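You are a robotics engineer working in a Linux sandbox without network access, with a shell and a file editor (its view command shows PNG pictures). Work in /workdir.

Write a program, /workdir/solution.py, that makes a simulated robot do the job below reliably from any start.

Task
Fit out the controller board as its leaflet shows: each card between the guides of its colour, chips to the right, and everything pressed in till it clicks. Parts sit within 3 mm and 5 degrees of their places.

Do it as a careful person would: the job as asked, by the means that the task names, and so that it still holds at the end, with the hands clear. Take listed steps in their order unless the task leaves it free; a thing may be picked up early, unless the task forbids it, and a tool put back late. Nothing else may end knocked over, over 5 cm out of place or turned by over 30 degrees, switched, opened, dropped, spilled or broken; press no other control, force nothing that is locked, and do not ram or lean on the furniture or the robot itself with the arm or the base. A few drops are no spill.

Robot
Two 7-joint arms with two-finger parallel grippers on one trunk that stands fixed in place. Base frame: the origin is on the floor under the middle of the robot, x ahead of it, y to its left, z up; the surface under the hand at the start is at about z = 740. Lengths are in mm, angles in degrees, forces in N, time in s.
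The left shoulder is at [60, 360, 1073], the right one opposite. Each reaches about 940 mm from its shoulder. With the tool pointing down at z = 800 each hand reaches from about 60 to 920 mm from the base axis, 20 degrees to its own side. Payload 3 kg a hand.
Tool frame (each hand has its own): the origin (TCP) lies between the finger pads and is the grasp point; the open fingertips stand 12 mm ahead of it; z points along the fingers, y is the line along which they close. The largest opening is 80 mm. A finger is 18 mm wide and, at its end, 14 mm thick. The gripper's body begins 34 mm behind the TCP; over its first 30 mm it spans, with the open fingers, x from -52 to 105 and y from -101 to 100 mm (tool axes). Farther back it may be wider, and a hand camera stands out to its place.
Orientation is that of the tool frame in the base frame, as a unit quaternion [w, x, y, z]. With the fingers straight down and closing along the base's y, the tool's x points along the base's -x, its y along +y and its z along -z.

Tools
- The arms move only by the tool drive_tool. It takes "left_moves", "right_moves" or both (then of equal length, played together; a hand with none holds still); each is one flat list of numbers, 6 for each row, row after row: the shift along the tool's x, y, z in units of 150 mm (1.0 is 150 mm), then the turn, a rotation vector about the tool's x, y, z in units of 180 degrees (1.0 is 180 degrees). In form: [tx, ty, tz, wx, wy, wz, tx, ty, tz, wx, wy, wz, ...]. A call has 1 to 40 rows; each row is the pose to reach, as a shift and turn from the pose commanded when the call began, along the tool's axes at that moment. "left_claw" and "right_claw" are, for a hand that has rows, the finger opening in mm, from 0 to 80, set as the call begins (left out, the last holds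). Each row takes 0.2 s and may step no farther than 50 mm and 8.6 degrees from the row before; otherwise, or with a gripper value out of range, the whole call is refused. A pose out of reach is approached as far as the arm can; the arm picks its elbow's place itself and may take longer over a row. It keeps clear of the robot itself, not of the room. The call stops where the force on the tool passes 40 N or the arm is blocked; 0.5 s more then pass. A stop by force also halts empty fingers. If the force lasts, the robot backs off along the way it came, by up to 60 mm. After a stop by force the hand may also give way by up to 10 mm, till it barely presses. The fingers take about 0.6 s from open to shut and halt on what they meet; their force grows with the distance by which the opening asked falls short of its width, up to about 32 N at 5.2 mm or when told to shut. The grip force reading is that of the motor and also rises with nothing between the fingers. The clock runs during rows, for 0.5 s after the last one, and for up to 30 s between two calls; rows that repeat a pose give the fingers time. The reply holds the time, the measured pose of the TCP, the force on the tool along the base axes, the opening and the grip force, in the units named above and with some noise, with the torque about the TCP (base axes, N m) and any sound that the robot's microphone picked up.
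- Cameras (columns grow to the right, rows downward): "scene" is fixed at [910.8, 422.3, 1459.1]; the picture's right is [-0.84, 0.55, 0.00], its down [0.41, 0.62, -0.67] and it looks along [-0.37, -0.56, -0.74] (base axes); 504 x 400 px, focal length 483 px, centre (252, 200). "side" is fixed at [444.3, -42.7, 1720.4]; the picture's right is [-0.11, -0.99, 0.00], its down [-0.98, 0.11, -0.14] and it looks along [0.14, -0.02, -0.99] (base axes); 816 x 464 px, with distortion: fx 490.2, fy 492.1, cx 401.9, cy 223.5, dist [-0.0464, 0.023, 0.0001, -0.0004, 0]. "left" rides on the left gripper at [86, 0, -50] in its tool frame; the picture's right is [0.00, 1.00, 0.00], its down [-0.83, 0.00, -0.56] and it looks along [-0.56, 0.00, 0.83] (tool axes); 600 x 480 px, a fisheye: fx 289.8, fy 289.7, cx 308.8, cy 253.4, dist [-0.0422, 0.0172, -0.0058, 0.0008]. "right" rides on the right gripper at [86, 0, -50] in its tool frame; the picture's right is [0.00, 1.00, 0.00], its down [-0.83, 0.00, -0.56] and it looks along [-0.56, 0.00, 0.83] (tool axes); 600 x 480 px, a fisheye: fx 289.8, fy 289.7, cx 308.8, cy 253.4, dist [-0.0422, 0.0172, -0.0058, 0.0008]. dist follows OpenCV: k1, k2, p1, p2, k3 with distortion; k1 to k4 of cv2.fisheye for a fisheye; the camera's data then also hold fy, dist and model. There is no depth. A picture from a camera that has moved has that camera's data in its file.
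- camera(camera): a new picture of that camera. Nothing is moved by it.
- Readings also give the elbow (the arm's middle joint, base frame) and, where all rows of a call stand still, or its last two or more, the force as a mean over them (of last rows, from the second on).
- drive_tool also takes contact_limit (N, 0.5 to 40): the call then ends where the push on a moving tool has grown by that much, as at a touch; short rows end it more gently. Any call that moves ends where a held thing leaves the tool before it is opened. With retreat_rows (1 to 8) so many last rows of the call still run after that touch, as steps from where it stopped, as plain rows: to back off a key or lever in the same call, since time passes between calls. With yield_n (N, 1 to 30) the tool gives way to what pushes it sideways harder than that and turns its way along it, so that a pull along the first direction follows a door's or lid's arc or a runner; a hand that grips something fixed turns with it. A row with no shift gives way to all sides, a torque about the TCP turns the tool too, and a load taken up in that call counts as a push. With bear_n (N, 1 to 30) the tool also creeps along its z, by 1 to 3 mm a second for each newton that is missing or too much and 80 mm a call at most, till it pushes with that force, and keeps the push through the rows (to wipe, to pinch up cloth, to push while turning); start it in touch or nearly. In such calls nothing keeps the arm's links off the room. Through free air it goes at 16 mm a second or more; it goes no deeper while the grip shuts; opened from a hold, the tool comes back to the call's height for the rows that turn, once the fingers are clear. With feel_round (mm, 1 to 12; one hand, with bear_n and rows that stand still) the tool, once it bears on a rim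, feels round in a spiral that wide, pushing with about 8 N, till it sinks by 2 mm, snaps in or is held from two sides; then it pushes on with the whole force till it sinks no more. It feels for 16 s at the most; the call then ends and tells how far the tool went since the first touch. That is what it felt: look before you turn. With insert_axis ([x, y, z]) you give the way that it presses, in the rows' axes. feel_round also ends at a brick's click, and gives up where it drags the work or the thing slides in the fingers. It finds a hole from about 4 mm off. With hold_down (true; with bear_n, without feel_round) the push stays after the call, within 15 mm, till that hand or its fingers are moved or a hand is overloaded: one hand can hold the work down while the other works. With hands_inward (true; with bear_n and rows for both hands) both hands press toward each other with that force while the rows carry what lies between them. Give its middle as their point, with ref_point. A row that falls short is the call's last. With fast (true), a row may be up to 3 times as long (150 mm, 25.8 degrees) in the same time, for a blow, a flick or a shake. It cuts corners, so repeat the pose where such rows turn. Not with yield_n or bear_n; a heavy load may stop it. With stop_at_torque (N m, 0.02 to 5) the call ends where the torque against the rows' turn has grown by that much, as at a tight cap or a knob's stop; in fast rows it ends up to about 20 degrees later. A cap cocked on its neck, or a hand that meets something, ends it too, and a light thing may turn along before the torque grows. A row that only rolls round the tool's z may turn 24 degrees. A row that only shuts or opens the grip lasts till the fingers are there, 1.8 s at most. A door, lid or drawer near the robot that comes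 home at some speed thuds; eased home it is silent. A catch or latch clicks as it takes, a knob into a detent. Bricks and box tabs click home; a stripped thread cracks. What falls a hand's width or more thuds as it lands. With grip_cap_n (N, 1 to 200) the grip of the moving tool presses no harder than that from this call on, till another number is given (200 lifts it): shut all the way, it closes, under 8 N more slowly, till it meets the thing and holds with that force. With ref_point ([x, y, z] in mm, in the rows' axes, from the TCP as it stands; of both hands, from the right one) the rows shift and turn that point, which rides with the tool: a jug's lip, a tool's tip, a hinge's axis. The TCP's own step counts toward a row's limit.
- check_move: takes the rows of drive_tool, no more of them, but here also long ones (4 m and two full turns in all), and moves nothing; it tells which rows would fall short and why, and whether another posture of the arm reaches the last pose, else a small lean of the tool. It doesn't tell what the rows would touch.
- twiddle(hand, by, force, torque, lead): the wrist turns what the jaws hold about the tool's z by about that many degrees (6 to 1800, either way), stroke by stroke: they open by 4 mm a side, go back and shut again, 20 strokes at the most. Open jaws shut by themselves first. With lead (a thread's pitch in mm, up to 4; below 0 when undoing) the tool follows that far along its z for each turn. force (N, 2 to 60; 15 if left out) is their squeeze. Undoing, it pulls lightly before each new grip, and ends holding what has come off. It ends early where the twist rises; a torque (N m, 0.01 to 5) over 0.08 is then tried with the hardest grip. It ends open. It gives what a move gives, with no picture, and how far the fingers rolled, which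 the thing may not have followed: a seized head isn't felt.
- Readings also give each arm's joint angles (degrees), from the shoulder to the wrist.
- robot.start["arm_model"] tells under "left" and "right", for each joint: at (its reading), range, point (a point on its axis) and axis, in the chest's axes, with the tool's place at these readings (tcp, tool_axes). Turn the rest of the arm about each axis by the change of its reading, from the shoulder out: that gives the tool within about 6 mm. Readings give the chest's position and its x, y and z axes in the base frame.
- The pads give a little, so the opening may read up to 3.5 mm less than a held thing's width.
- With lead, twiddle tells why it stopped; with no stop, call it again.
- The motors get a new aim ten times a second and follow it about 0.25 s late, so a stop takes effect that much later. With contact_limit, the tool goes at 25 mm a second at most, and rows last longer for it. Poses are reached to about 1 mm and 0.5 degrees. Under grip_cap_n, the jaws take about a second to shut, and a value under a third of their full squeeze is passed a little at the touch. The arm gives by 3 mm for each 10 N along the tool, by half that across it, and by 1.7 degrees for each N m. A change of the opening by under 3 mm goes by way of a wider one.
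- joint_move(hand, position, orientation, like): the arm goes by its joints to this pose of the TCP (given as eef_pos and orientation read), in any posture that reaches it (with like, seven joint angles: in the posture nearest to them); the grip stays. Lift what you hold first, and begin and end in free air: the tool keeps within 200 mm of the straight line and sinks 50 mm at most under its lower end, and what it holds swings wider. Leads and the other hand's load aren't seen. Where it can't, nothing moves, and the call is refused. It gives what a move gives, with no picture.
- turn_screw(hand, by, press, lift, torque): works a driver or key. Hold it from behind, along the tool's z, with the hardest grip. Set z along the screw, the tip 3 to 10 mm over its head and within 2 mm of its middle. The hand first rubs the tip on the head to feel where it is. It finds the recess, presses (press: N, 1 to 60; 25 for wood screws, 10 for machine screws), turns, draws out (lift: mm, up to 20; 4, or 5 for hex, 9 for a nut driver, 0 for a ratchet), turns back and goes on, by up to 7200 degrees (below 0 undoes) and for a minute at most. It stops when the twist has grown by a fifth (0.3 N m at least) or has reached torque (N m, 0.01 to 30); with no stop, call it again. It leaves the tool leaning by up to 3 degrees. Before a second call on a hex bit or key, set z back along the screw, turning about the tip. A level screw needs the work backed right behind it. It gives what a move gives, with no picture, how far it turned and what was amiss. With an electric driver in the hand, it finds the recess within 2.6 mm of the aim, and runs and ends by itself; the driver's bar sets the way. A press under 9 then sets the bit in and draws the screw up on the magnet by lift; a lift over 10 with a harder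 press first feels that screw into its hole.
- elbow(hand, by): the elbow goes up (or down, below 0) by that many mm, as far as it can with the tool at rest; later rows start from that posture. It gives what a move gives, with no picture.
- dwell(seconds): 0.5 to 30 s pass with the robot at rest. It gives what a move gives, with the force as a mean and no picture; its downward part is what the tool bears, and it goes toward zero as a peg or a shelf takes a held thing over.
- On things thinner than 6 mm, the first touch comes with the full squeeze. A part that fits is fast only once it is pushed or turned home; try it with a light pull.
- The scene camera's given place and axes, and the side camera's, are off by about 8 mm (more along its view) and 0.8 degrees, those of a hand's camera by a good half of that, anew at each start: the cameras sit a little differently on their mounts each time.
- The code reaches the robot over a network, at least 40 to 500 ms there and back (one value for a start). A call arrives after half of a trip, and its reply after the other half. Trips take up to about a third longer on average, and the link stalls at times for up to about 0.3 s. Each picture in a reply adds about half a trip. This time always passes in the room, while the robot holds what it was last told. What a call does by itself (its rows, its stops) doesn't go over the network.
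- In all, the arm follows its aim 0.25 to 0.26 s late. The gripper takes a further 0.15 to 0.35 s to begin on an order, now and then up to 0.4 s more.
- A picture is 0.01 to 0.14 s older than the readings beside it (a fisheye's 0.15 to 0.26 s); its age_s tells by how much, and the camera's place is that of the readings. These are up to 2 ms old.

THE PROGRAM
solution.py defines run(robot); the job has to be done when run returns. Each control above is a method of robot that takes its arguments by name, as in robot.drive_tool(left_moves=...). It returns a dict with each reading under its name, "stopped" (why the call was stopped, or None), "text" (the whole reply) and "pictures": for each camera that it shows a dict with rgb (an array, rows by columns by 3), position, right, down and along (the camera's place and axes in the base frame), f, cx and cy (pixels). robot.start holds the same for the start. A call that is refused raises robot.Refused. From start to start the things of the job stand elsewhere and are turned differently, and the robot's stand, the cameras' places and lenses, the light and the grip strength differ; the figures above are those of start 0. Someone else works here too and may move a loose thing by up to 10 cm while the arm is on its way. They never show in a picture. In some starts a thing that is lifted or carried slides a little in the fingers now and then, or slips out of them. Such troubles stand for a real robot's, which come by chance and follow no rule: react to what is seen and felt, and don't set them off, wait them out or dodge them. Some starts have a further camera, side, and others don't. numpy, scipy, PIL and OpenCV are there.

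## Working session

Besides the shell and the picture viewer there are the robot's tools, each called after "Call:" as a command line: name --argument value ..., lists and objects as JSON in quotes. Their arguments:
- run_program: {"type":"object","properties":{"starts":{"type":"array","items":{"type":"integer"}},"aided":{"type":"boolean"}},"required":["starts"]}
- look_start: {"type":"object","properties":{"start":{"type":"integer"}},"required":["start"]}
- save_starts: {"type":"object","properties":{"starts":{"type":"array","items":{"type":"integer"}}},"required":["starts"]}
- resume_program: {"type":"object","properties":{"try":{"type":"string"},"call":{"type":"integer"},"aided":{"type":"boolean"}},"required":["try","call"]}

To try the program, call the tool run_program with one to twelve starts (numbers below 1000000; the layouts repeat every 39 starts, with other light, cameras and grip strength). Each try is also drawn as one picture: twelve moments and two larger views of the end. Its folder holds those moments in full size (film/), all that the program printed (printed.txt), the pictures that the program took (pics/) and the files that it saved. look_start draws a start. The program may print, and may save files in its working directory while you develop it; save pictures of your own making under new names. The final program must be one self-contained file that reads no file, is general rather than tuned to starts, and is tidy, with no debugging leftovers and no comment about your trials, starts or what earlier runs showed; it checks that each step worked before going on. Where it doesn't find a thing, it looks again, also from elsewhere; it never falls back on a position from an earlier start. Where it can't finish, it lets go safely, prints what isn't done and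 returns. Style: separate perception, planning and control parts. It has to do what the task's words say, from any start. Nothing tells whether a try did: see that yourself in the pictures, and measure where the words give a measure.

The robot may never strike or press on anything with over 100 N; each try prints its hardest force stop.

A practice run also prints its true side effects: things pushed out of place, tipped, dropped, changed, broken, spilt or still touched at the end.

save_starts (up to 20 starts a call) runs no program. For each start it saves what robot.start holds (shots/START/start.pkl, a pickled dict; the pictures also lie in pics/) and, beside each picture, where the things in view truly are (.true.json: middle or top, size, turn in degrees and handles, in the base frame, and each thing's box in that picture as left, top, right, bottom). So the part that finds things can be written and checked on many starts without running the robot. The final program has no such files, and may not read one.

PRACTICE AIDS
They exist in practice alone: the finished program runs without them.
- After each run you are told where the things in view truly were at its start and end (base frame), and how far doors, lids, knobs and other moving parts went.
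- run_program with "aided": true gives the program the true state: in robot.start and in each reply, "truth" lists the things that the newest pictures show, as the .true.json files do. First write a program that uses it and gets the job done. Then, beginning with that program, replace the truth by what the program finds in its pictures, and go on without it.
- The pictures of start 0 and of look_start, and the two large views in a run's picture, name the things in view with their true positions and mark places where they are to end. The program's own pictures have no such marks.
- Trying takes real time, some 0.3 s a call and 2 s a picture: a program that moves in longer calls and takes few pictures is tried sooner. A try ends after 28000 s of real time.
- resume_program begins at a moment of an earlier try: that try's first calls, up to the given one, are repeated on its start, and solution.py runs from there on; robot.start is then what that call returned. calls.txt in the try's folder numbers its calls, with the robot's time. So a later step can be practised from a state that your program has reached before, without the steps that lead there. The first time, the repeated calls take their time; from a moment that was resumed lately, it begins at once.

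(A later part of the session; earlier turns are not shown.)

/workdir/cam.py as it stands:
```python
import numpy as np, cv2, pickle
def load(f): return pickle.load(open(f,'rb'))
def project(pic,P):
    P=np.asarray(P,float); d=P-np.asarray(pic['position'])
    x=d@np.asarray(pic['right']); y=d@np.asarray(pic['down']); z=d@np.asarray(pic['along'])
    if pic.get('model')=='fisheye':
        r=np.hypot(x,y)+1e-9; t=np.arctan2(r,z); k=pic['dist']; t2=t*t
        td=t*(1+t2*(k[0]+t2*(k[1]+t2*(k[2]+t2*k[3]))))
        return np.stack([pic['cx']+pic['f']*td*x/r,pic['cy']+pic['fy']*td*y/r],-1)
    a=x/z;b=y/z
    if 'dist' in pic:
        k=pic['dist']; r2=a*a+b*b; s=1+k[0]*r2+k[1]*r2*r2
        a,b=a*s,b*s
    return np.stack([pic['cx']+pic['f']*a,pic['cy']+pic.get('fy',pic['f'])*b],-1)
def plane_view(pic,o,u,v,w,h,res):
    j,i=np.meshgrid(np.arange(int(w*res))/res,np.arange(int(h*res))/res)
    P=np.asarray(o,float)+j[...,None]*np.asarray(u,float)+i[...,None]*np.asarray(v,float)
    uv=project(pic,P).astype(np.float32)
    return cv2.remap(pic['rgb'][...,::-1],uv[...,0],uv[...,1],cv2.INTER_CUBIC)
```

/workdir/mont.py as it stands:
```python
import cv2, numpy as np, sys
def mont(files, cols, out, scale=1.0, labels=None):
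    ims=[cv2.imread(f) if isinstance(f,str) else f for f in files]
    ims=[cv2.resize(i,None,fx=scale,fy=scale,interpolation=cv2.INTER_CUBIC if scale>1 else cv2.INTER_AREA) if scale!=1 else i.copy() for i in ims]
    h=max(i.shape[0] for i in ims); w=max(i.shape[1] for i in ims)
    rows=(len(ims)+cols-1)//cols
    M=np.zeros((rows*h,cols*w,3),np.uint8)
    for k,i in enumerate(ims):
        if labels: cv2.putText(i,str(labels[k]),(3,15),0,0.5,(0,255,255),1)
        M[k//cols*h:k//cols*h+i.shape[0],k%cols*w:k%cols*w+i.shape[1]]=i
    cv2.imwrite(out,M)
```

```bash
cd /workdir; cat solution.py; cat sweep.py; cat ba.py; ls runs; ls shots/0 shots/0/pics
```

```text
import sys; sys.path.insert(0,'/workdir')
from lib1 import *
def insert(A,xy,z0,R,w,n=20):
    A.go([*xy,z0+6],R); A.trim([*xy,z0+6],R); A.shot('pre%d'%A.last['t'])
    A.up(-12,contact_limit=4,step=3,tag='touch')
    A.feel(n); A.shot('post%d'%A.last['t'])
    A.up(4,step=1,contact_limit=6,tag='pull')
    A.go(claw=w,hold=1,tag='open'); A.up(80)
def run(robot):
    L=Arm3(robot,'left'); A=Arm3(robot,'right')
    v={485:0,557:1,637:2}[int(robot.start['left_eef_pos'][0])]
    t0=time.time()
    if v==0:
        # card
        R=Rz(1)@DOWN
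        L.jump([558,72,880],R); L.go([558,72,822],claw=30,hold=1); L.trim([558,72,822],R); L.go(claw=0,tag='close'); L.shot('held0'); L.up(80); L.shot('held1')
        L.jump([738,136.4,905],DOWN)
        L.go([738,136.4,885]); L.trim([738,136.4,885],DOWN); L.shot('pre')
        L.up(-62,contact_limit=4,step=5,tag='touch'); L.shot('pre2'); L.feel(25); L.shot('post')
        L.up(4,step=1,contact_limit=6,tag='pull'); L.go(claw=30,hold=1); L.up(80); L.show('white')
        L.jump([450,350,1000],DOWN)
        # relay
        R=Rz(86)@DOWN
        A.jump([457,-83,850],R); A.go([457,-83,777],claw=40,hold=1); A.trim([457,-83,777],R); A.go(claw=0,tag='close'); A.up(80); A.shot('held2')
        A.jump([763,-104.4,860],DOWN)
        insert(A,(763,-104.4),765.5+37,DOWN,30); A.show('relay')
    if v==1:
        L.jump([450,350,1000],DOWN)
        # tilt limits
        for tilt in (0,-30,-40,-50,45,55,65):
            R=Rz(90)@Ry(-tilt)@DOWN if tilt<=0 else Rz(-90)@Ry(-tilt)@DOWN
            A.jump([520,-330,820],R,q7=-70 if tilt<=0 else 90)
            if tilt==0: A.go(claw=0)
            A.go([520,-330,795]); A.up(-50,contact_limit=3,step=5,tag=f'touch{tilt}'); A.up(50)
    if v==2:
        L.jump([450,350,1000],DOWN)
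        A.jump([403,-237,850],DOWN); A.go([403,-237,779],claw=50,hold=1); A.trim([403,-237,779],DOWN); A.go(claw=0,tag='close'); A.up(80); A.shot('held3')
        A.jump([760.3,-152.6,860],DOWN); insert(A,(761.3,-152.6),763+39,DOWN,40); A.show('capac')
        R=Rz(-56)@DOWN
        A.jump([649,-228,850],R); A.go([649,-228,768],claw=30,hold=1); A.trim([649,-228,768],R); A.go(claw=0,tag='close'); A.up(80); A.shot('held4')
        R=Rz(-90)@DOWN
        A.jump([665,-49.5,860],R); insert(A,(665,-49.5),765+28,R,25); A.show('green l')
    print('real',time.time()-t0)
from cam import *; from mont import *
C=load('cal007.pkl')
def med(names,x1,y1,z,w,h,res,gain=1.6):
    I=[plane_view(C[n],[x1,y1,z],[0,-1,0],[-1,0,0],w,h,res) for n in names]
    return np.clip(np.median(I,0)*gain,0,255).astype(np.uint8)
def grid(a,x1,y1,res,st=10,lines=False):
    a=a.copy()
    for y in range(int(y1//st*st),int(y1-a.shape[1]/res),-st):
        c=int(round((y1-y)*res)); cv2.line(a,(c,0),(c,a.shape[0] if lines else 8),(0,255,255)); cv2.putText(a,str(y),(c-12,20),0,.35,(0,255,255))
    for x in range(int(x1//st*st),int(x1-a.shape[0]/res),-st):
        c=int(round((x1-x)*res)); cv2.line(a,(0,c),(a.shape[1] if lines else 8,c),(0,255,255)); cv2.putText(a,str(x),(10,c+4),0,.35,(0,255,255))
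    return a
from cam import *
from scipy.spatial.transform import Rotation as Rot
from scipy.optimize import least_squares
from scipy.sparse import lil_matrix
def corrected(p,h):
    R=np.stack([p['right'],p['down'],p['along']],1); U,_,V=np.linalg.svd(R); R=U@V
    q=dict(p); q['position']=np.asarray(p['position'])+R@h[:3]; R=R@Rot.from_rotvec(np.radians(h[3:6])).as_matrix()
    q['right'],q['down'],q['along']=R.T
    return q
def track(pics,H,zb,box,res=3,search=8):
    x1,y1,w,hh=box
    def rect(p): 
        a=plane_view(p,[x1,y1,zb],[0,-1,0],[-1,0,0],w,hh,res)[...,2].astype(np.float32)
        return a
    C=[corrected(p,h) for p,h in zip(pics,H)]
    I=[rect(p) for p in C]
    med=np.median(I,0).astype(np.float32)
    return C,I,med
if __name__=='__main__':
    import sys
    names=[f'R{k}' for k in range(16)]+[f'L{k}' for k in range(9)]
    pics=[load(f'runs/007_start0/{n}.pkl') for n in names]; hand=[0 if n[0]=='R' else 1 for n in names]
    h=np.zeros((2,6)); zb=748; res=3; box=(815,200,400,190)
    for it,search in enumerate((12,4,2)):
        C,I,med=track(pics,[h[k] for k in hand],zb,box,res)
        obs=[]; X=[]
        for ref,(c0,c1) in ((9,(200,390)),(16+7,(10,200))):
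            m=np.zeros(I[0].shape,np.uint8); m[10*res:-15*res,c0*res:c1*res]=1
            if ref>15: m[:115*res]=0
            T=I[ref] if it==0 else med
            for (u,v) in cv2.goodFeaturesToTrack(cv2.GaussianBlur(T,(0,0),2),70,0.01,6*res,mask=m,blockSize=15)[:,0].astype(int):
                r=7*res; s=search*res; o=[]
                if min(u,v)<r+s or v+r+s>=T.shape[0] or u+r+s>=T.shape[1]: continue
                t=T[v-r:v+r+1,u-r:u+r+1]
                for k in range(len(I)):
                    c=cv2.matchTemplate(I[k][v-r-s:v+r+s+1,u-r-s:u+r+s+1],t,cv2.TM_CCOEFF_NORMED)
                    j,i=np.unravel_index(c.argmax(),c.shape)
                    if c.max()<0.88 or min(i,j)==0 or max(i,j)==2*s: continue
                    di=.5*(c[j,i-1]-c[j,i+1])/(c[j,i-1]-2*c[j,i]+c[j,i+1]); dj=.5*(c[j-1,i]-c[j+1,i])/(c[j-1,i]-2*c[j,i]+c[j+1,i])
                    P=np.array([box[0]-(v+j+dj-s)/res,box[1]-(u+i+di-s)/res,zb])
                    o.append((k,len(X),*project(C[k],P)))
                if len(o)>=6: obs+=o; X.append([box[0]-v/res,box[1]-u/res,zb])
        obs=np.array(obs); X=np.array(X); K=obs[:,0].astype(int); J=obs[:,1].astype(int)
        def fun(x):
            hh=x[:12].reshape(2,6); P=x[12:].reshape(-1,3); r=np.zeros((len(obs),2))
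            for k in range(len(pics)):
                m=K==k; r[m]=project(corrected(pics[k],hh[hand[k]]),P[J[m]])-obs[m,2:]
            return r.ravel()
        S=lil_matrix((2*len(obs),12+X.size)); S[:,:12]=1
        for n,j in enumerate(J): S[2*n:2*n+2,12+3*j:15+3*j]=1
        x=np.r_[h.ravel(),X.ravel()]
        from scipy.optimize._numdiff import approx_derivative
        for sc in (3,2,1,.5,.5,.3,.3,.3):
            r=fun(x); Jm=approx_derivative(fun,x,method='2-point',abs_step=1e-4,sparsity=S).tocsr()
            w=np.repeat(1/(1+(r.reshape(-1,2)**2).sum(1)/sc**2),2)
            A=(Jm.T@Jm.multiply(w[:,None])).toarray(); x=x-np.linalg.solve(A+1e-5*np.eye(len(x)),Jm.T@(w*r))
        h=x[:12].reshape(2,6); X=x[12:].reshape(-1,3); r=fun(x).reshape(-1,2)
        zb=np.median(X[:,2])
        print(len(obs),len(X),'h',h.round(2),'zb',zb,'med res',np.median(np.hypot(*r.T)))
    for k in range(len(pics)): print(names[k],(K==k).sum(),np.median(r[K==k],0).round(2),np.median(np.hypot(*r[K==k].T)).round(2))
    print(np.sort(X[:,2]).round(1))
    np.save('h007.npy',h)
    cv2.imwrite('v/a.png',np.clip(med*1.6,0,255))
    out={}
    for k,n in enumerate(names):
        m=K==k; c=corrected(pics[k],h[hand[k]])
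        X2=X.copy(); X2[:,2]=zb
        f=lambda d: np.r_[(project(corrected(c,d),X2[J[m]])-obs[m,2:]).ravel(), d[:3]*.3,d[3:]*2]
        s=least_squares(f,np.zeros(6),loss='soft_l1',f_scale=.2); print(n,s.x.round(2),np.median(abs(s.fun)).round(2))
        out[n]=corrected(c,s.x)
    for n in [f'R{k}' for k in range(16,19)]+[f'P{k}' for k in range(18)]+[f'L{k}' for k in range(9,13)]:
        out[n]=corrected(load(f'runs/007_start0/{n}.pkl'),h[int(n[0]=='L')])
    pickle.dump(out,open('cal007.pkl','wb'))
003_start3
004_start3
005_start3
006_start0
007_start0
009_start0
009_start39
009_start78
shots/0:
pics
start.pkl

shots/0/pics:
000_left.json
000_left.png
000_left.true.json
000_right.json
000_right.png
000_right.true.json
000_scene.json
000_scene.png
000_scene.true.json
000_side.json
000_side.png
000_side.true.json
```

```bash
cd /workdir; ls start0/pics; ls runs/009_start0 runs/009_start0/pics runs/007_start0 | head -120; cat shots/0/pics/000_side.true.json | head -c 5000
```

```text
000_left.json
000_left.png
000_right.json
000_right.png
000_scene.json
000_scene.png
000_side.json
000_side.png
runs/007_start0:
L0.pkl
L1.pkl
L10.pkl
L11.pkl
L12.pkl
L2.pkl
L3.pkl
L4.pkl
L5.pkl
L6.pkl
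L7.pkl
L8.pkl
L9.pkl
P0.pkl
P1.pkl
P10.pkl
P11.pkl
P12.pkl
P13.pkl
P14.pkl
P15.pkl
P16.pkl
P17.pkl
P2.pkl
P3.pkl
P4.pkl
P5.pkl
P6.pkl
P7.pkl
P8.pkl
P9.pkl
R0.pkl
R1.pkl
R10.pkl
R11.pkl
R12.pkl
R13.pkl
R14.pkl
R15.pkl
R16.pkl
R17.pkl
R18.pkl
R2.pkl
R3.pkl
R4.pkl
R5.pkl
R6.pkl
R7.pkl
R8.pkl
R9.pkl
calls.txt
film
film.png
log.pkl
pics
printed.txt
solution.py

runs/009_start0:
calls.txt
film
film.png
held0.pkl
held1.pkl
held2.pkl
pics
post.pkl
post50.pkl
pre.pkl
pre2.pkl
pre45.pkl
printed.txt
solution.py

runs/009_start0/pics:
000_left.json
000_left.png
000_right.json
000_right.png
000_scene.json
000_scene.png
000_side.json
000_side.png
008_left.json
008_left.png
010_left.json
010_left.png
017_left.json
017_left.png
020_left.json
020_left.png
023_left.json
023_left.png
027_scene.json
027_scene.png
037_right.json
037_right.png
044_right.json
044_right.png
048_right.json
048_right.png
053_scene.json
053_scene.png
{"time_s": 0.0, "things": [{"name": "white circuit card", "centre": [558.0, 73.0, 787.0], "size": [13.0, 70.0, 84.0], "yaw": -89.0, "tilt": 3, "foot_top_z": [745.0, 829.0], "box": [333, 222, 343, 261]}, {"name": "red circuit card", "centre": [560.0, -1.0, 787.0], "size": [16.0, 70.0, 84.0], "yaw": -89.0, "tilt": 3, "foot_top_z": [745.0, 829.0], "box": [372, 217, 384, 257]}, {"name": "yellow circuit card", "centre": [556.0, 143.0, 787.0], "size": [16.0, 70.0, 84.0], "yaw": -89.0, "tilt": 3, "foot_top_z": [745.0, 829.0], "box": [294, 226, 310, 259]}, {"name": "green circuit card", "centre": [559.0, 35.0, 787.0], "size": [16.0, 70.0, 84.0], "yaw": -89.0, "tilt": 3, "foot_top_z": [745.0, 829.0], "box": [353, 219, 365, 259]}, {"name": "blue circuit card", "centre": [557.0, 107.0, 787.0], "size": [16.0, 70.0, 84.0], "yaw": -89.0, "tilt": 3, "foot_top_z": [745.0, 829.0], "box":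 [314, 224, 328, 263]}, {"name": "relay", "centre": [457.0, -83.0, 762.0], "size": [21.0, 28.0, 44.0], "yaw": -4.0, "tilt": 0, "foot_top_z": [740.0, 784.0], "box": [418, 280, 434, 292]}, {"name": "blade fuse", "centre": [749.0, -277.0, 744.0], "size": [9.0, 29.0, 30.0], "yaw": 133.0, "tilt": 90, "foot_top_z": [740.0, 749.0], "box": [492, 126, 511, 145]}, {"name": "relay", "centre": [438.0, 124.0, 762.0], "size": [21.0, 28.0, 44.0], "yaw": 49.0, "tilt": 0, "foot_top_z": [740.0, 784.0], "box": [311, 298, 330, 317]}, {"name": "blade fuse", "centre": [573.0, -301.0, 744.0], "size": [9.0, 29.0, 30.0], "yaw": 40.0, "tilt": 90, "foot_top_z": [740.0, 749.0], "box": [515, 207, 536, 226]}, {"name": "green loop plug", "centre": [649.0, -228.0, 759.0], "size": [33.0, 14.0, 38.0], "yaw": -56.0, "tilt": 0, "foot_top_z": [740.0, 778.0], "box": [478, 174, 495, 191]}, {"name": "orange loop plug", "centre": [659.0, -291.0, 759.0], "size": [21.0, 14.0, 38.0], "yaw": -84.0, "tilt": 0, "foot_top_z": [740.0, 778.0], "box": [510, 170, 524, 180]}, {"name": "capacitor", "centre": [403.0, -237.0, 763.0], "size": [30.0, 30.0, 46.0], "yaw": 34.0, "tilt": 0, "foot_top_z": [740.0, 786.0], "box": [498, 298, 518, 314]}, {"name": "memory cell", "centre": [483.0, -150.0, 757.0], "size": [17.0, 17.0, 34.0], "yaw": 23.0, "tilt": 0, "foot_top_z": [740.0, 774.0], "box": [453, 265, 463, 274]}, {"name": "card stand", "centre": [558.0, 75.0, 753.0], "size": [180.0, 82.0, 27.0], "yaw": -89.0, "tilt": 0, "foot_top_z": [740.0, 767.0], "box": [293, 217, 389, 269]}, {"name": "parts block", "centre": [575.0, -118.0, 747.0], "size": [157.0, 50.0, 15.0], "yaw": -90.0, "tilt": 0, "foot_top_z": [740.0, 755.0], "box": [396, 209, 477, 242]}]}
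```

View /workdir/shots/0/pics/000_right.png

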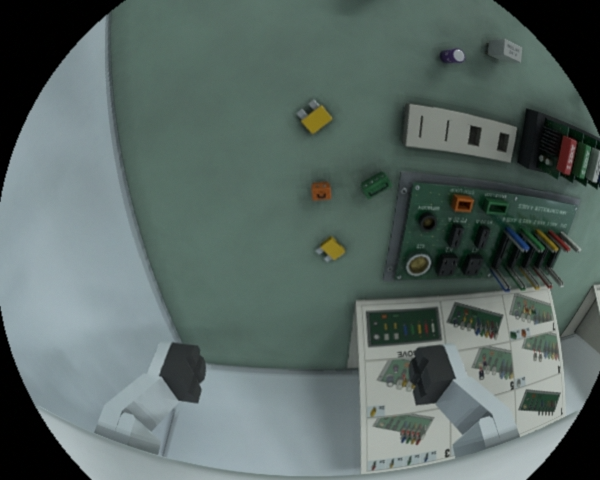

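View /workdir/shots/0/pics/000_left.png

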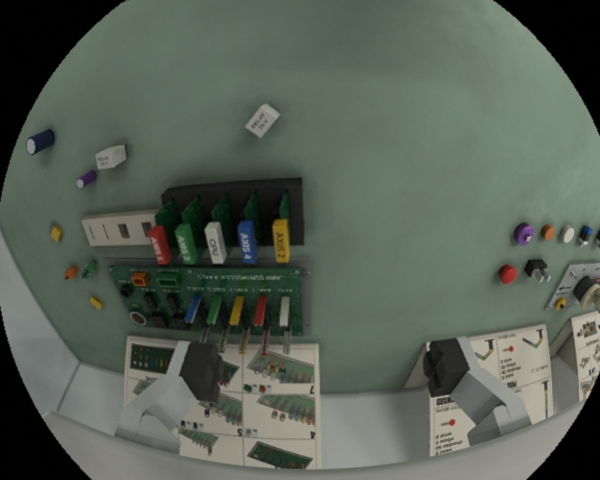

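View /workdir/shots/0/pics/000_scene.png

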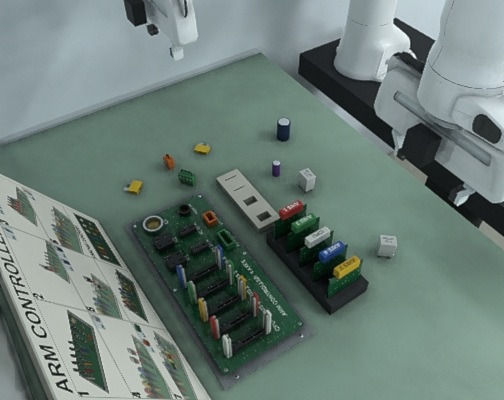

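```bash
cd /workdir; python -c "
from mont import *
mont([f'shots/{i}/pics/000_right.png' for i in range(0,20)],5,'v/a.png',0.62,list(range(20)))
mont([f'shots/{i}/pics/000_right.png' for i in range(20,40)],5,'v/b.png',0.62,list(range(20,40)))
"; cat runs/009_start0/printed.txt | cut -c1-260 | head -60
```

```text
   1.9 jump       [558.4  71.8 880.1] err [ 0.4 -0.2  0.1] [0.1 0.1 0.1] F [-0.7, -0.4, -0.8] w 80.0 0.0
       q [ 30.  20.   0. 122.  -0.  38.  31.] got [ 29.  20.   1. 122.  -1.  38.  32.] maxdq 32.0 ikerr 0.0
   3.0 go         [557.5  72.7 841.3] err [0. 0. 0.] [0. 0. 0.] F [-1.0, 1.4, 4.9] w 37.0 0.1 stops so far: 1, the hardest at 40 N stopped in row 3 (left hand): the force on the tool passed its limit at 40 N (the readings are from after the stop); the commande
   4.0 trim       [558.7  70.4 841.2] err [0. 0. 0.] [0. 0. 0.] F [-0.9, -0.3, 5.9] w 37.6 0.0 stops so far: 2, the hardest at 47 N stopped in row 1 (left hand): the force on the tool passed its limit at 47 N (the readings are from after the stop); the command
   5.0 trim       [560.3  69.3 841.4] err [0. 0. 0.] [0. 0. 0.] F [0.3, -0.2, 4.6] w 37.6 0.1 stops so far: 3, the hardest at 47 N stopped in row 1 (left hand): the force on the tool passed its limit at 46 N (the readings are from after the stop); the commande
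   6.0 trim       [561.4  68.7 841.1] err [0. 0. 0.] [0. 0. 0.] F [-0.5, 1.5, 7.9] w 37.6 0.0 stops so far: 4, the hardest at 47 N stopped in row 1 (left hand): the force on the tool passed its limit at 46 N (the readings are from after the stop); the commande
   7.2 close      [561.9  67.7 841.4] err [ 0.5 -1.   0.3] [ 0.  -0.1 -0.1] F [3.0, 0.8, 6.0] w 0.0 22.5 stops so far: 4, the hardest at 47 N
   8.4 go         [560.1  68.5 920.2] err [-1.3 -0.2 -0.9] [0. 0. 0.] F [-0.5, -0.4, 0.4] w 0.0 23.1 stops so far: 4, the hardest at 47 N
  10.4 jump       [737.6 136.6 904.5] err [-0.4  0.2 -0.5] [-0.2  0.1  0.1] F [-0.6, 1.0, 1.2] w 0.0 22.7 stops so far: 4, the hardest at 47 N
       q [18. 39.  0. 86. -0. 55. 18.] got [19. 39. -0. 86.  1. 55. 18.] maxdq 35.0 ikerr 0.0
  11.1 go         [737.3 136.4 885.8] err [-0.7  0.   0.8] [-0.2 -0.1  0.1] F [0.2, -0.7, 1.4] w 0.0 23.0 stops so far: 4, the hardest at 47 N
  11.9 trim       [738.2 136.8 884.5] err [-0.5  0.4  0.3] [ 0.1  0.  -0.2] F [-0.6, 0.0, -0.1] w 0.0 22.7 stops so far: 4, the hardest at 47 N
  12.7 trim       [739.  136.3 885.3] err [0.5 0.3 0.6] [ 0.1 -0.3  0. ] F [-0.1, -1.0, 0.1] w 0.0 23.3 stops so far: 4, the hardest at 47 N
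  13.5 trim       [737.4 135.8 884.2] err [-0.1 -0.3 -0.2] [-0.   0.1  0.1] F [-0.7, -0.3, -0.8] w 0.0 22.8 stops so far: 4, the hardest at 47 N
  16.8 touch      [737.5 135.6 822. ] err [ 0.  -0.5 -0.4] [-0.   0.1  0.1] F [-0.3, -0.5, -0.5] w 0.0 23.2 stops so far: 4, the hardest at 47 N
  24.2 feel       [737.6 137.7 775.4] err [0. 0. 0.] [0. 0. 0.] F [-0.8, 1.6, 2.9] w 0.0 23.7 the left tool went since the first touch: [0.1, 1.8, 0.0] stops so far: 5, the hardest at 47 N stopped in row 2 (left hand): the force on the tool passed its limit at
  25.7 pull       [738.  137.8 779. ] err [ 0.4  0.1 -0.4] [-0.1  0.1 -0. ] F [0.2, 0.9, 0.1] w 0.0 0.0 stops so far: 5, the hardest at 47 N
  26.9 go         [738.  137.7 779. ] err [ 0.4  0.  -0.4] [-0.1  0.1 -0. ] F [0.8, 0.2, -0.5] w 29.8 0.0 stops so far: 5, the hardest at 47 N
  28.0 go         [737.4 136.6 859.6] err [-0.2 -1.1  0.2] [-0.   0.1 -0. ] F [0.2, 0.1, 0.5] w 29.8 0.0 stops so far: 5, the hardest at 47 N
      TRUTH white circuit card [558.0, 70.0, 787.0] -89.0 3 [745.0, 829.0]
  30.9 jump       [ 450.   350.2 1000. ] err [0.  0.2 0. ] [-0.2 -0.1  0. ] F [0.6, 0.1, -0.3] w 29.8 0.0 stops so far: 5, the hardest at 47 N
       q [  1. -22.  -0. 153.  -0.  49.   1.] got [  2. -22.  -0. 153.   0.  49.   1.] maxdq 67.0 ikerr 0.0
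  33.0 jump       [456.7 -82.9 850.2] err [-0.3  0.1  0.2] [ 0.1 -0.2  0.2] F [0.0, 0.6, -0.1] w 80.2 0.1 stops so far: 5, the hardest at 47 N
       q [ 35.  13.   0. 141.  -0.  27. -51.] got [ 34.  13.   1. 141.  -1.  26. -51.] maxdq 57.0 ikerr 0.0
  34.2 go         [457.3 -82.5 777.6] err [0.3 0.5 0.6] [-0.1 -0.1  0.1] F [-0.4, 0.5, 0.2] w 39.9 0.2 stops so far: 5, the hardest at 47 N
  35.1 trim       [456.8 -83.3 776.4] err [0.1 0.2 0. ] [-0.2 -0.2  0.2] F [-0.5, 0.1, 0.1] w 39.9 0.0 stops so far: 5, the hardest at 47 N
  35.9 trim       [457.  -82.2 777.2] err [0.1 1.  0.2] [-0.1  0.1 -0.1] F [0.1, 0.3, 0.2] w 39.9 0.0 stops so far: 5, the hardest at 47 N
  36.7 trim       [456.6 -83.3 776.9] err [-0.3  0.7  0.1] [ 0.   0.3 -0.3] F [0.1, -1.0, 0.2] w 39.9 0.1 stops so far: 5, the hardest at 47 N
  37.9 close      [456.7 -83.5 776.9] err [-0.2  0.5  0.1] [-0.2  0.   0. ] F [0.0, 0.3, 0.2] w 20.7 31.8 stops so far: 5, the hardest at 47 N
  38.9 go         [457.1 -84.2 855.3] err [ 0.2 -0.2 -1.5] [-0.2  0.1  0. ] F [0.2, -0.3, -0.5] w 20.7 32.0 stops so far: 5, the hardest at 47 N
  41.9 jump       [ 762.7 -104.1  859.7] err [-0.3  0.3 -0.3] [ 0.   0.  -0.1] F [0.5, 0.3, -0.3] w 20.7 32.0 stops so far: 5, the hardest at 47 N
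       q [20. 50.  0. 74. -0. 56. 20.] got [20. 50.  0. 74. -0. 56. 20.] maxdq 70.0 ikerr 0.0
  43.0 go         [ 762.5 -104.8  808.4] err [-0.5 -0.4 -0.1] [0. 0. 0.] F [-0.3, -0.5, -1.0] w 20.7 31.7 stops so far: 5, the hardest at 47 N
  43.8 trim       [ 762.9 -104.1  808.6] err [-0.6 -0.1  0. ] [0. 0. 0.] F [-0.3, -0.7, 0.1] w 20.7 32.4 stops so far: 5, the hardest at 47 N
  44.5 trim       [ 763.  -104.1  808.7] err [-0.6  0.2  0.2] [0. 0. 0.] F [-0.1, 0.6, -0.7] w 20.7 31.8 stops so far: 5, the hardest at 47 N
  45.3 trim       [ 763.7 -104.4  808.4] err [0.1 0.2 0.1] [0. 0. 0.] F [0.8, -0.4, -0.3] w 20.7 31.4 stops so far: 5, the hardest at 47 N
  47.0 touch      [ 763.3 -104.9  801.7] err [0. 0. 0.] [0. 0. 0.] F [0.1, -0.4, 0.4] w 20.7 32.4 stops so far: 5, the hardest at 47 N stopped in row 4 (right hand): the force on the tool changed by as much as was asked; the commanded pose now lies on the row'
  50.2 feel       [ 762.4 -104.7  791.9] err [0. 0. 0.] [0. 0. 0.] F [0.0, -0.2, -0.8] w 20.7 32.0 the right tool went since the first touch: [-1.0, 0.0, -9.6] heard: snap stops so far: 5, the hardest at 47 N stopped in row 2 (right hand): it sank and bears ag
  51.8 pull       [ 762.4 -104.7  791.9] err [0. 0. 0.] [0. 0. 0.] F [-0.1, -0.3, -0.3] w 20.7 31.8 stops so far: 5, the hardest at 47 N stopped in row 4 (right hand): the force on the tool changed by as much as was asked; the commanded pose now lies on the ro
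  53.1 open       [ 762.4 -104.6  791.9] err [0.  0.1 0. ] [0. 0. 0.] F [-0.1, 0.2, 0.2] w 29.4 0.1 stops so far: 5, the hardest at 47 N
  54.1 go         [ 762.3 -104.7  871.7] err [-0.1  0.  -0.2] [0. 0. 0.] F [0.5, -0.2, -0.8] w 29.4 0.0 stops so far: 5, the hardest at 47 N
      TRUTH relay [763.0, -105.0, 777.0] -90.0 0 [755.0, 799.0]
      TRUTH relay [438.0, 124.0, 762.0] 49.0 0 [740.0, 784.0]
real 85.75242304801941
```

View /workdir/v/a.png

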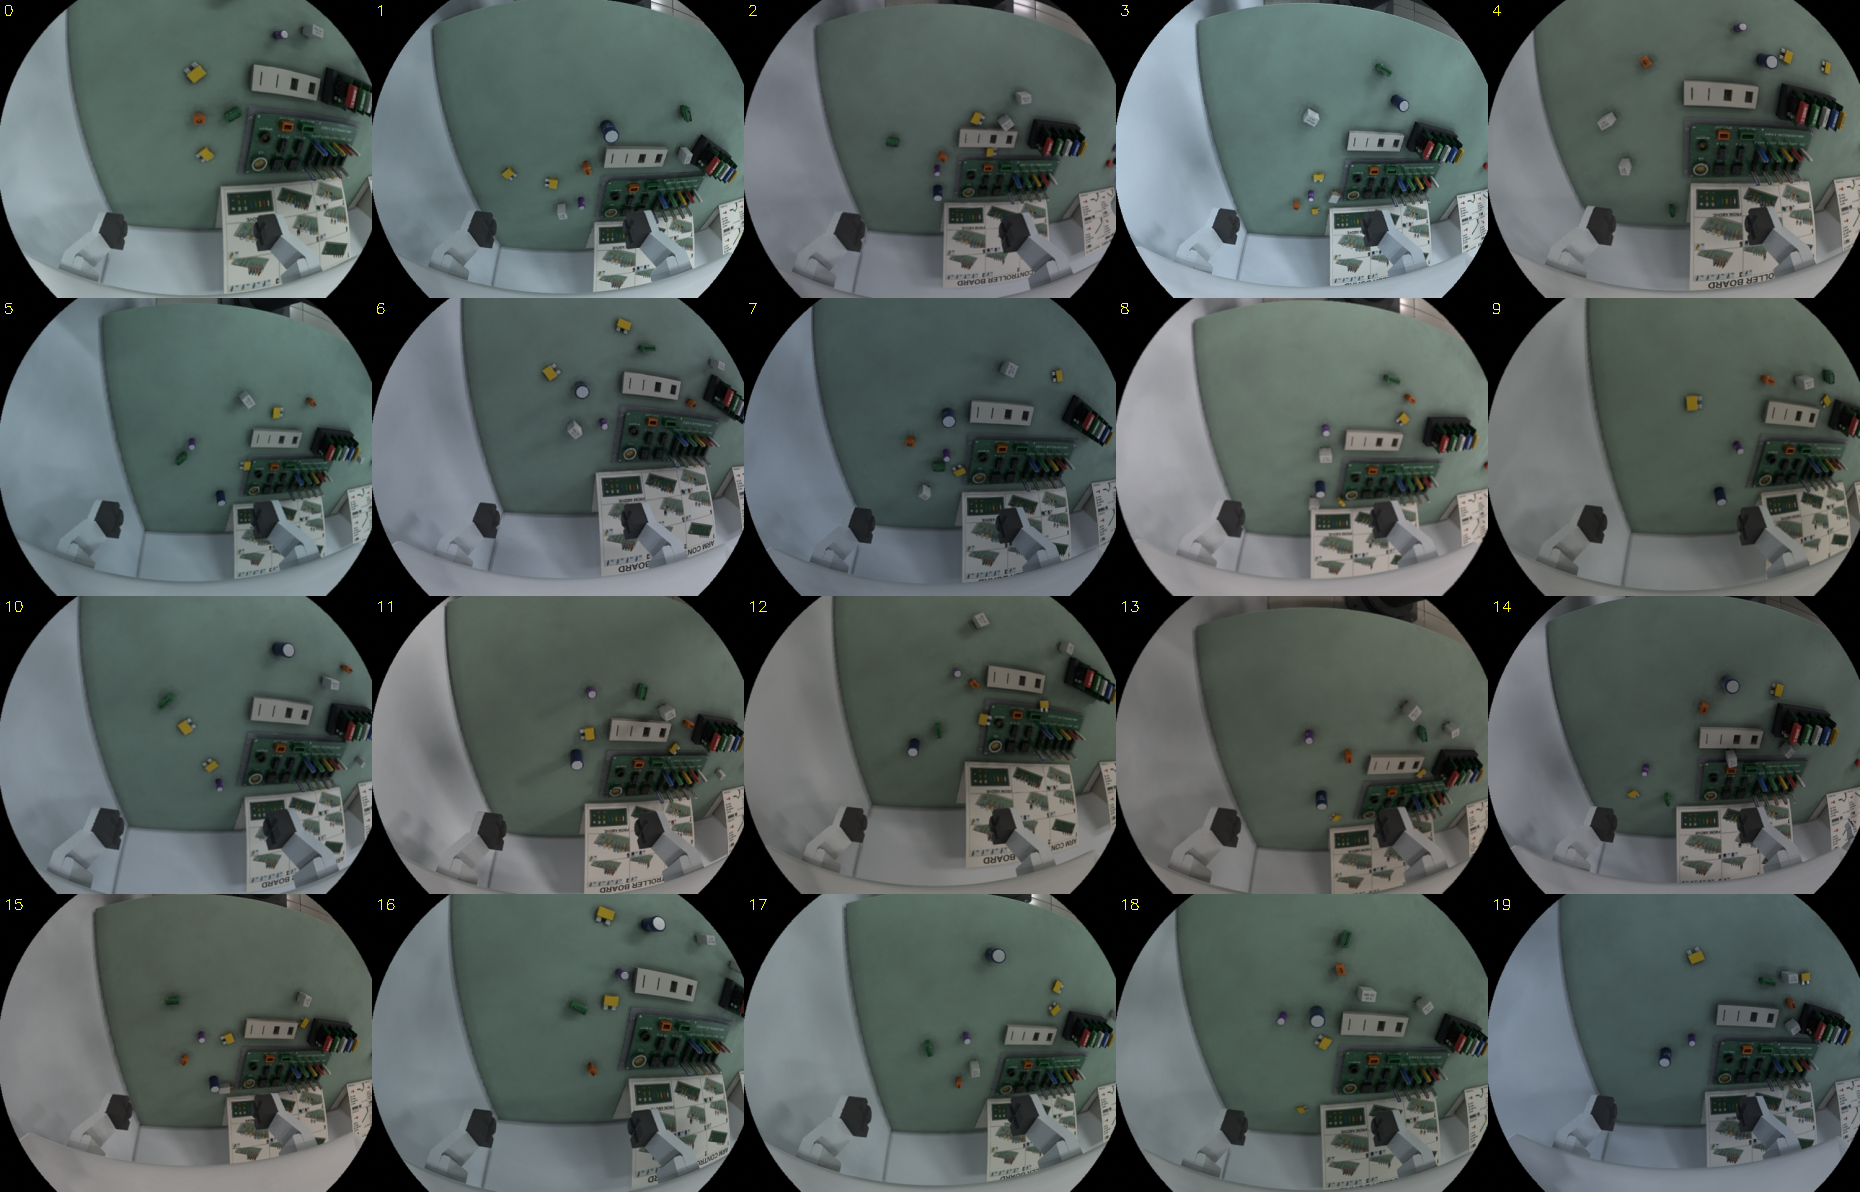

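View /workdir/v/b.png

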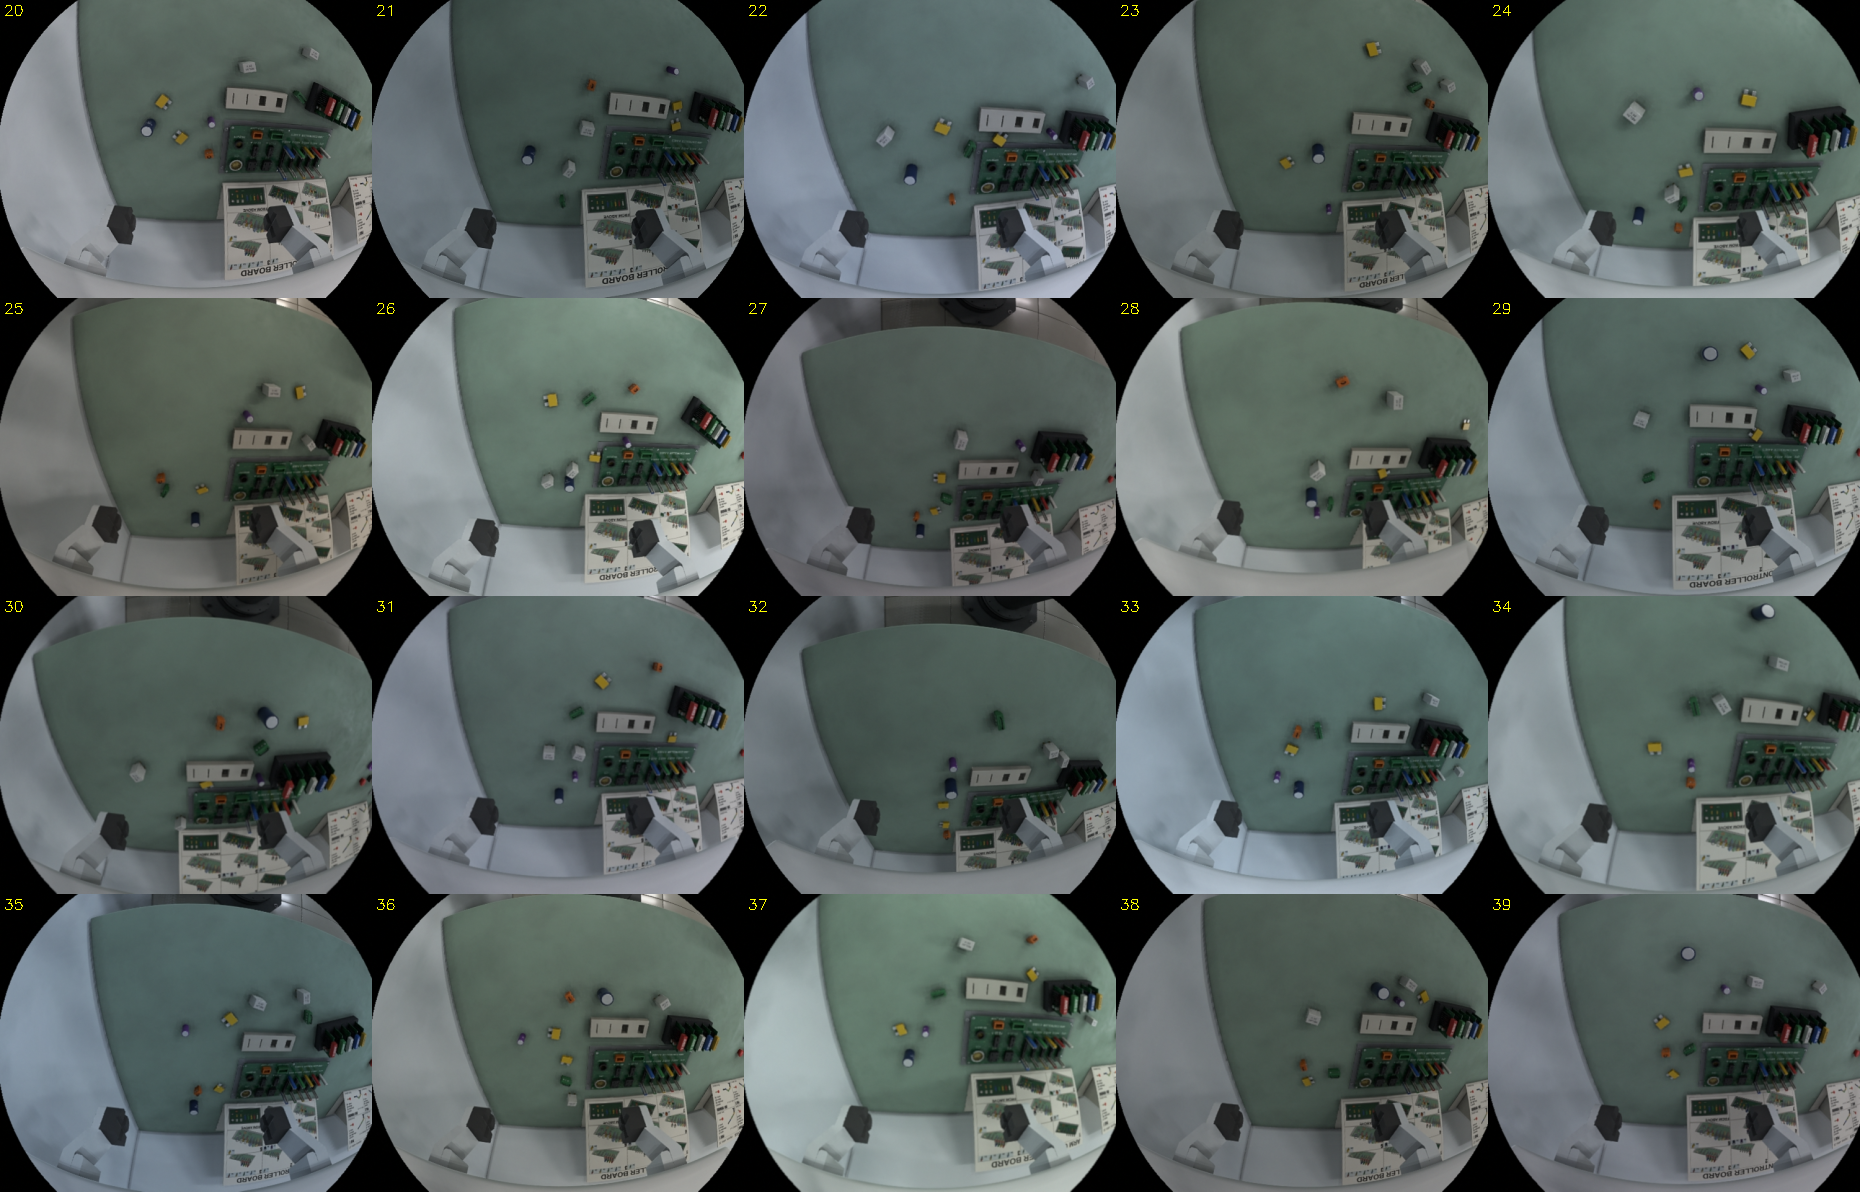

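```bash
cd /workdir; python -c "
from mont import *; from cam import *
C=load('cal007.pkl')
f=lambda n: np.clip(C[n]['rgb'][...,::-1]*1.4,0,255).astype(np.uint8)
mont([f(f'P{k}')[100:400,150:470] for k in range(18)],6,'v/a.png',1,[f'P{k}' for k in range(18)])
mont([f(n) for n in ['R0','R9','R12','R17','L3','L10']],3,'v/b.png',1,['R0','R9','R12','R17','L3','L10'])
"; cat runs/007_start0/solution.py
```

```text
import sys; sys.path.insert(0,'/workdir')
from lib0 import *
def run(robot):
    L=Arm2(robot,'left'); A=Arm2(robot,'right')
    L.to([420,450,1080],0,0)
    k=0
    for T,d,yaw,pitch in [((715,-100,748),250,0,0),((715,-100,748),190,0,10),((690,-130,748),160,0,22),((715,-130,748),170,-50,10),((715,-130,748),170,-90,0),((715,-110,748),200,45,15),
        ((715,-110,748),200,90,20),((715,-130,748),160,90,34),((715,-100,748),200,135,34),((715,-100,748),160,180,34),((745,-80,748),160,180,34),((690,-130,748),160,180,34),((745,-140,748),160,180,34),((720,-30,748),180,180,34),((715,-100,748),230,180,20),((715,-100,748),260,180,34),
        ((575,-118,748),160,180,34),((575,-118,748),160,90,10),((575,-118,748),160,0,10)]:
        A.view(f'R{k}',T,d,yaw,pitch); k+=1
    k=0
    for T in [(457,-83,760),(573,-301,745),(649,-228,760),(659,-291,760),(403,-237,763),(483,-150,757)]:
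        for d,yaw,pitch in ((150,0,30),(150,0,-15),(150,90,-15)):
            A.view(f'P{k}',T,d,yaw,pitch,safe=850); k+=1
    A.to([A.p[0],A.p[1],950],0,0); A.to([420,-450,1080],0,0)
    k=0
    for T,d,yaw,pitch in [((715,70,748),250,0,0),((715,70,748),220,0,10),((715,70,748),220,50,10),((715,70,748),220,-45,15),((715,70,748),220,-90,10),((715,70,748),220,-135,30),((730,100,748),190,-180,34),((730,40,748),190,-180,34),((715,70,748),260,-180,20),
        ((558,75,790),190,-180,34),((558,75,790),190,-90,0),((558,75,790),190,0,10),((558,75,790),190,90,0)]:
        L.view(f'L{k}',T,d,yaw,pitch); k+=1
    pickle.dump((robot.start['arm_model'],L.log,A.log),open('log.pkl','wb'))
```

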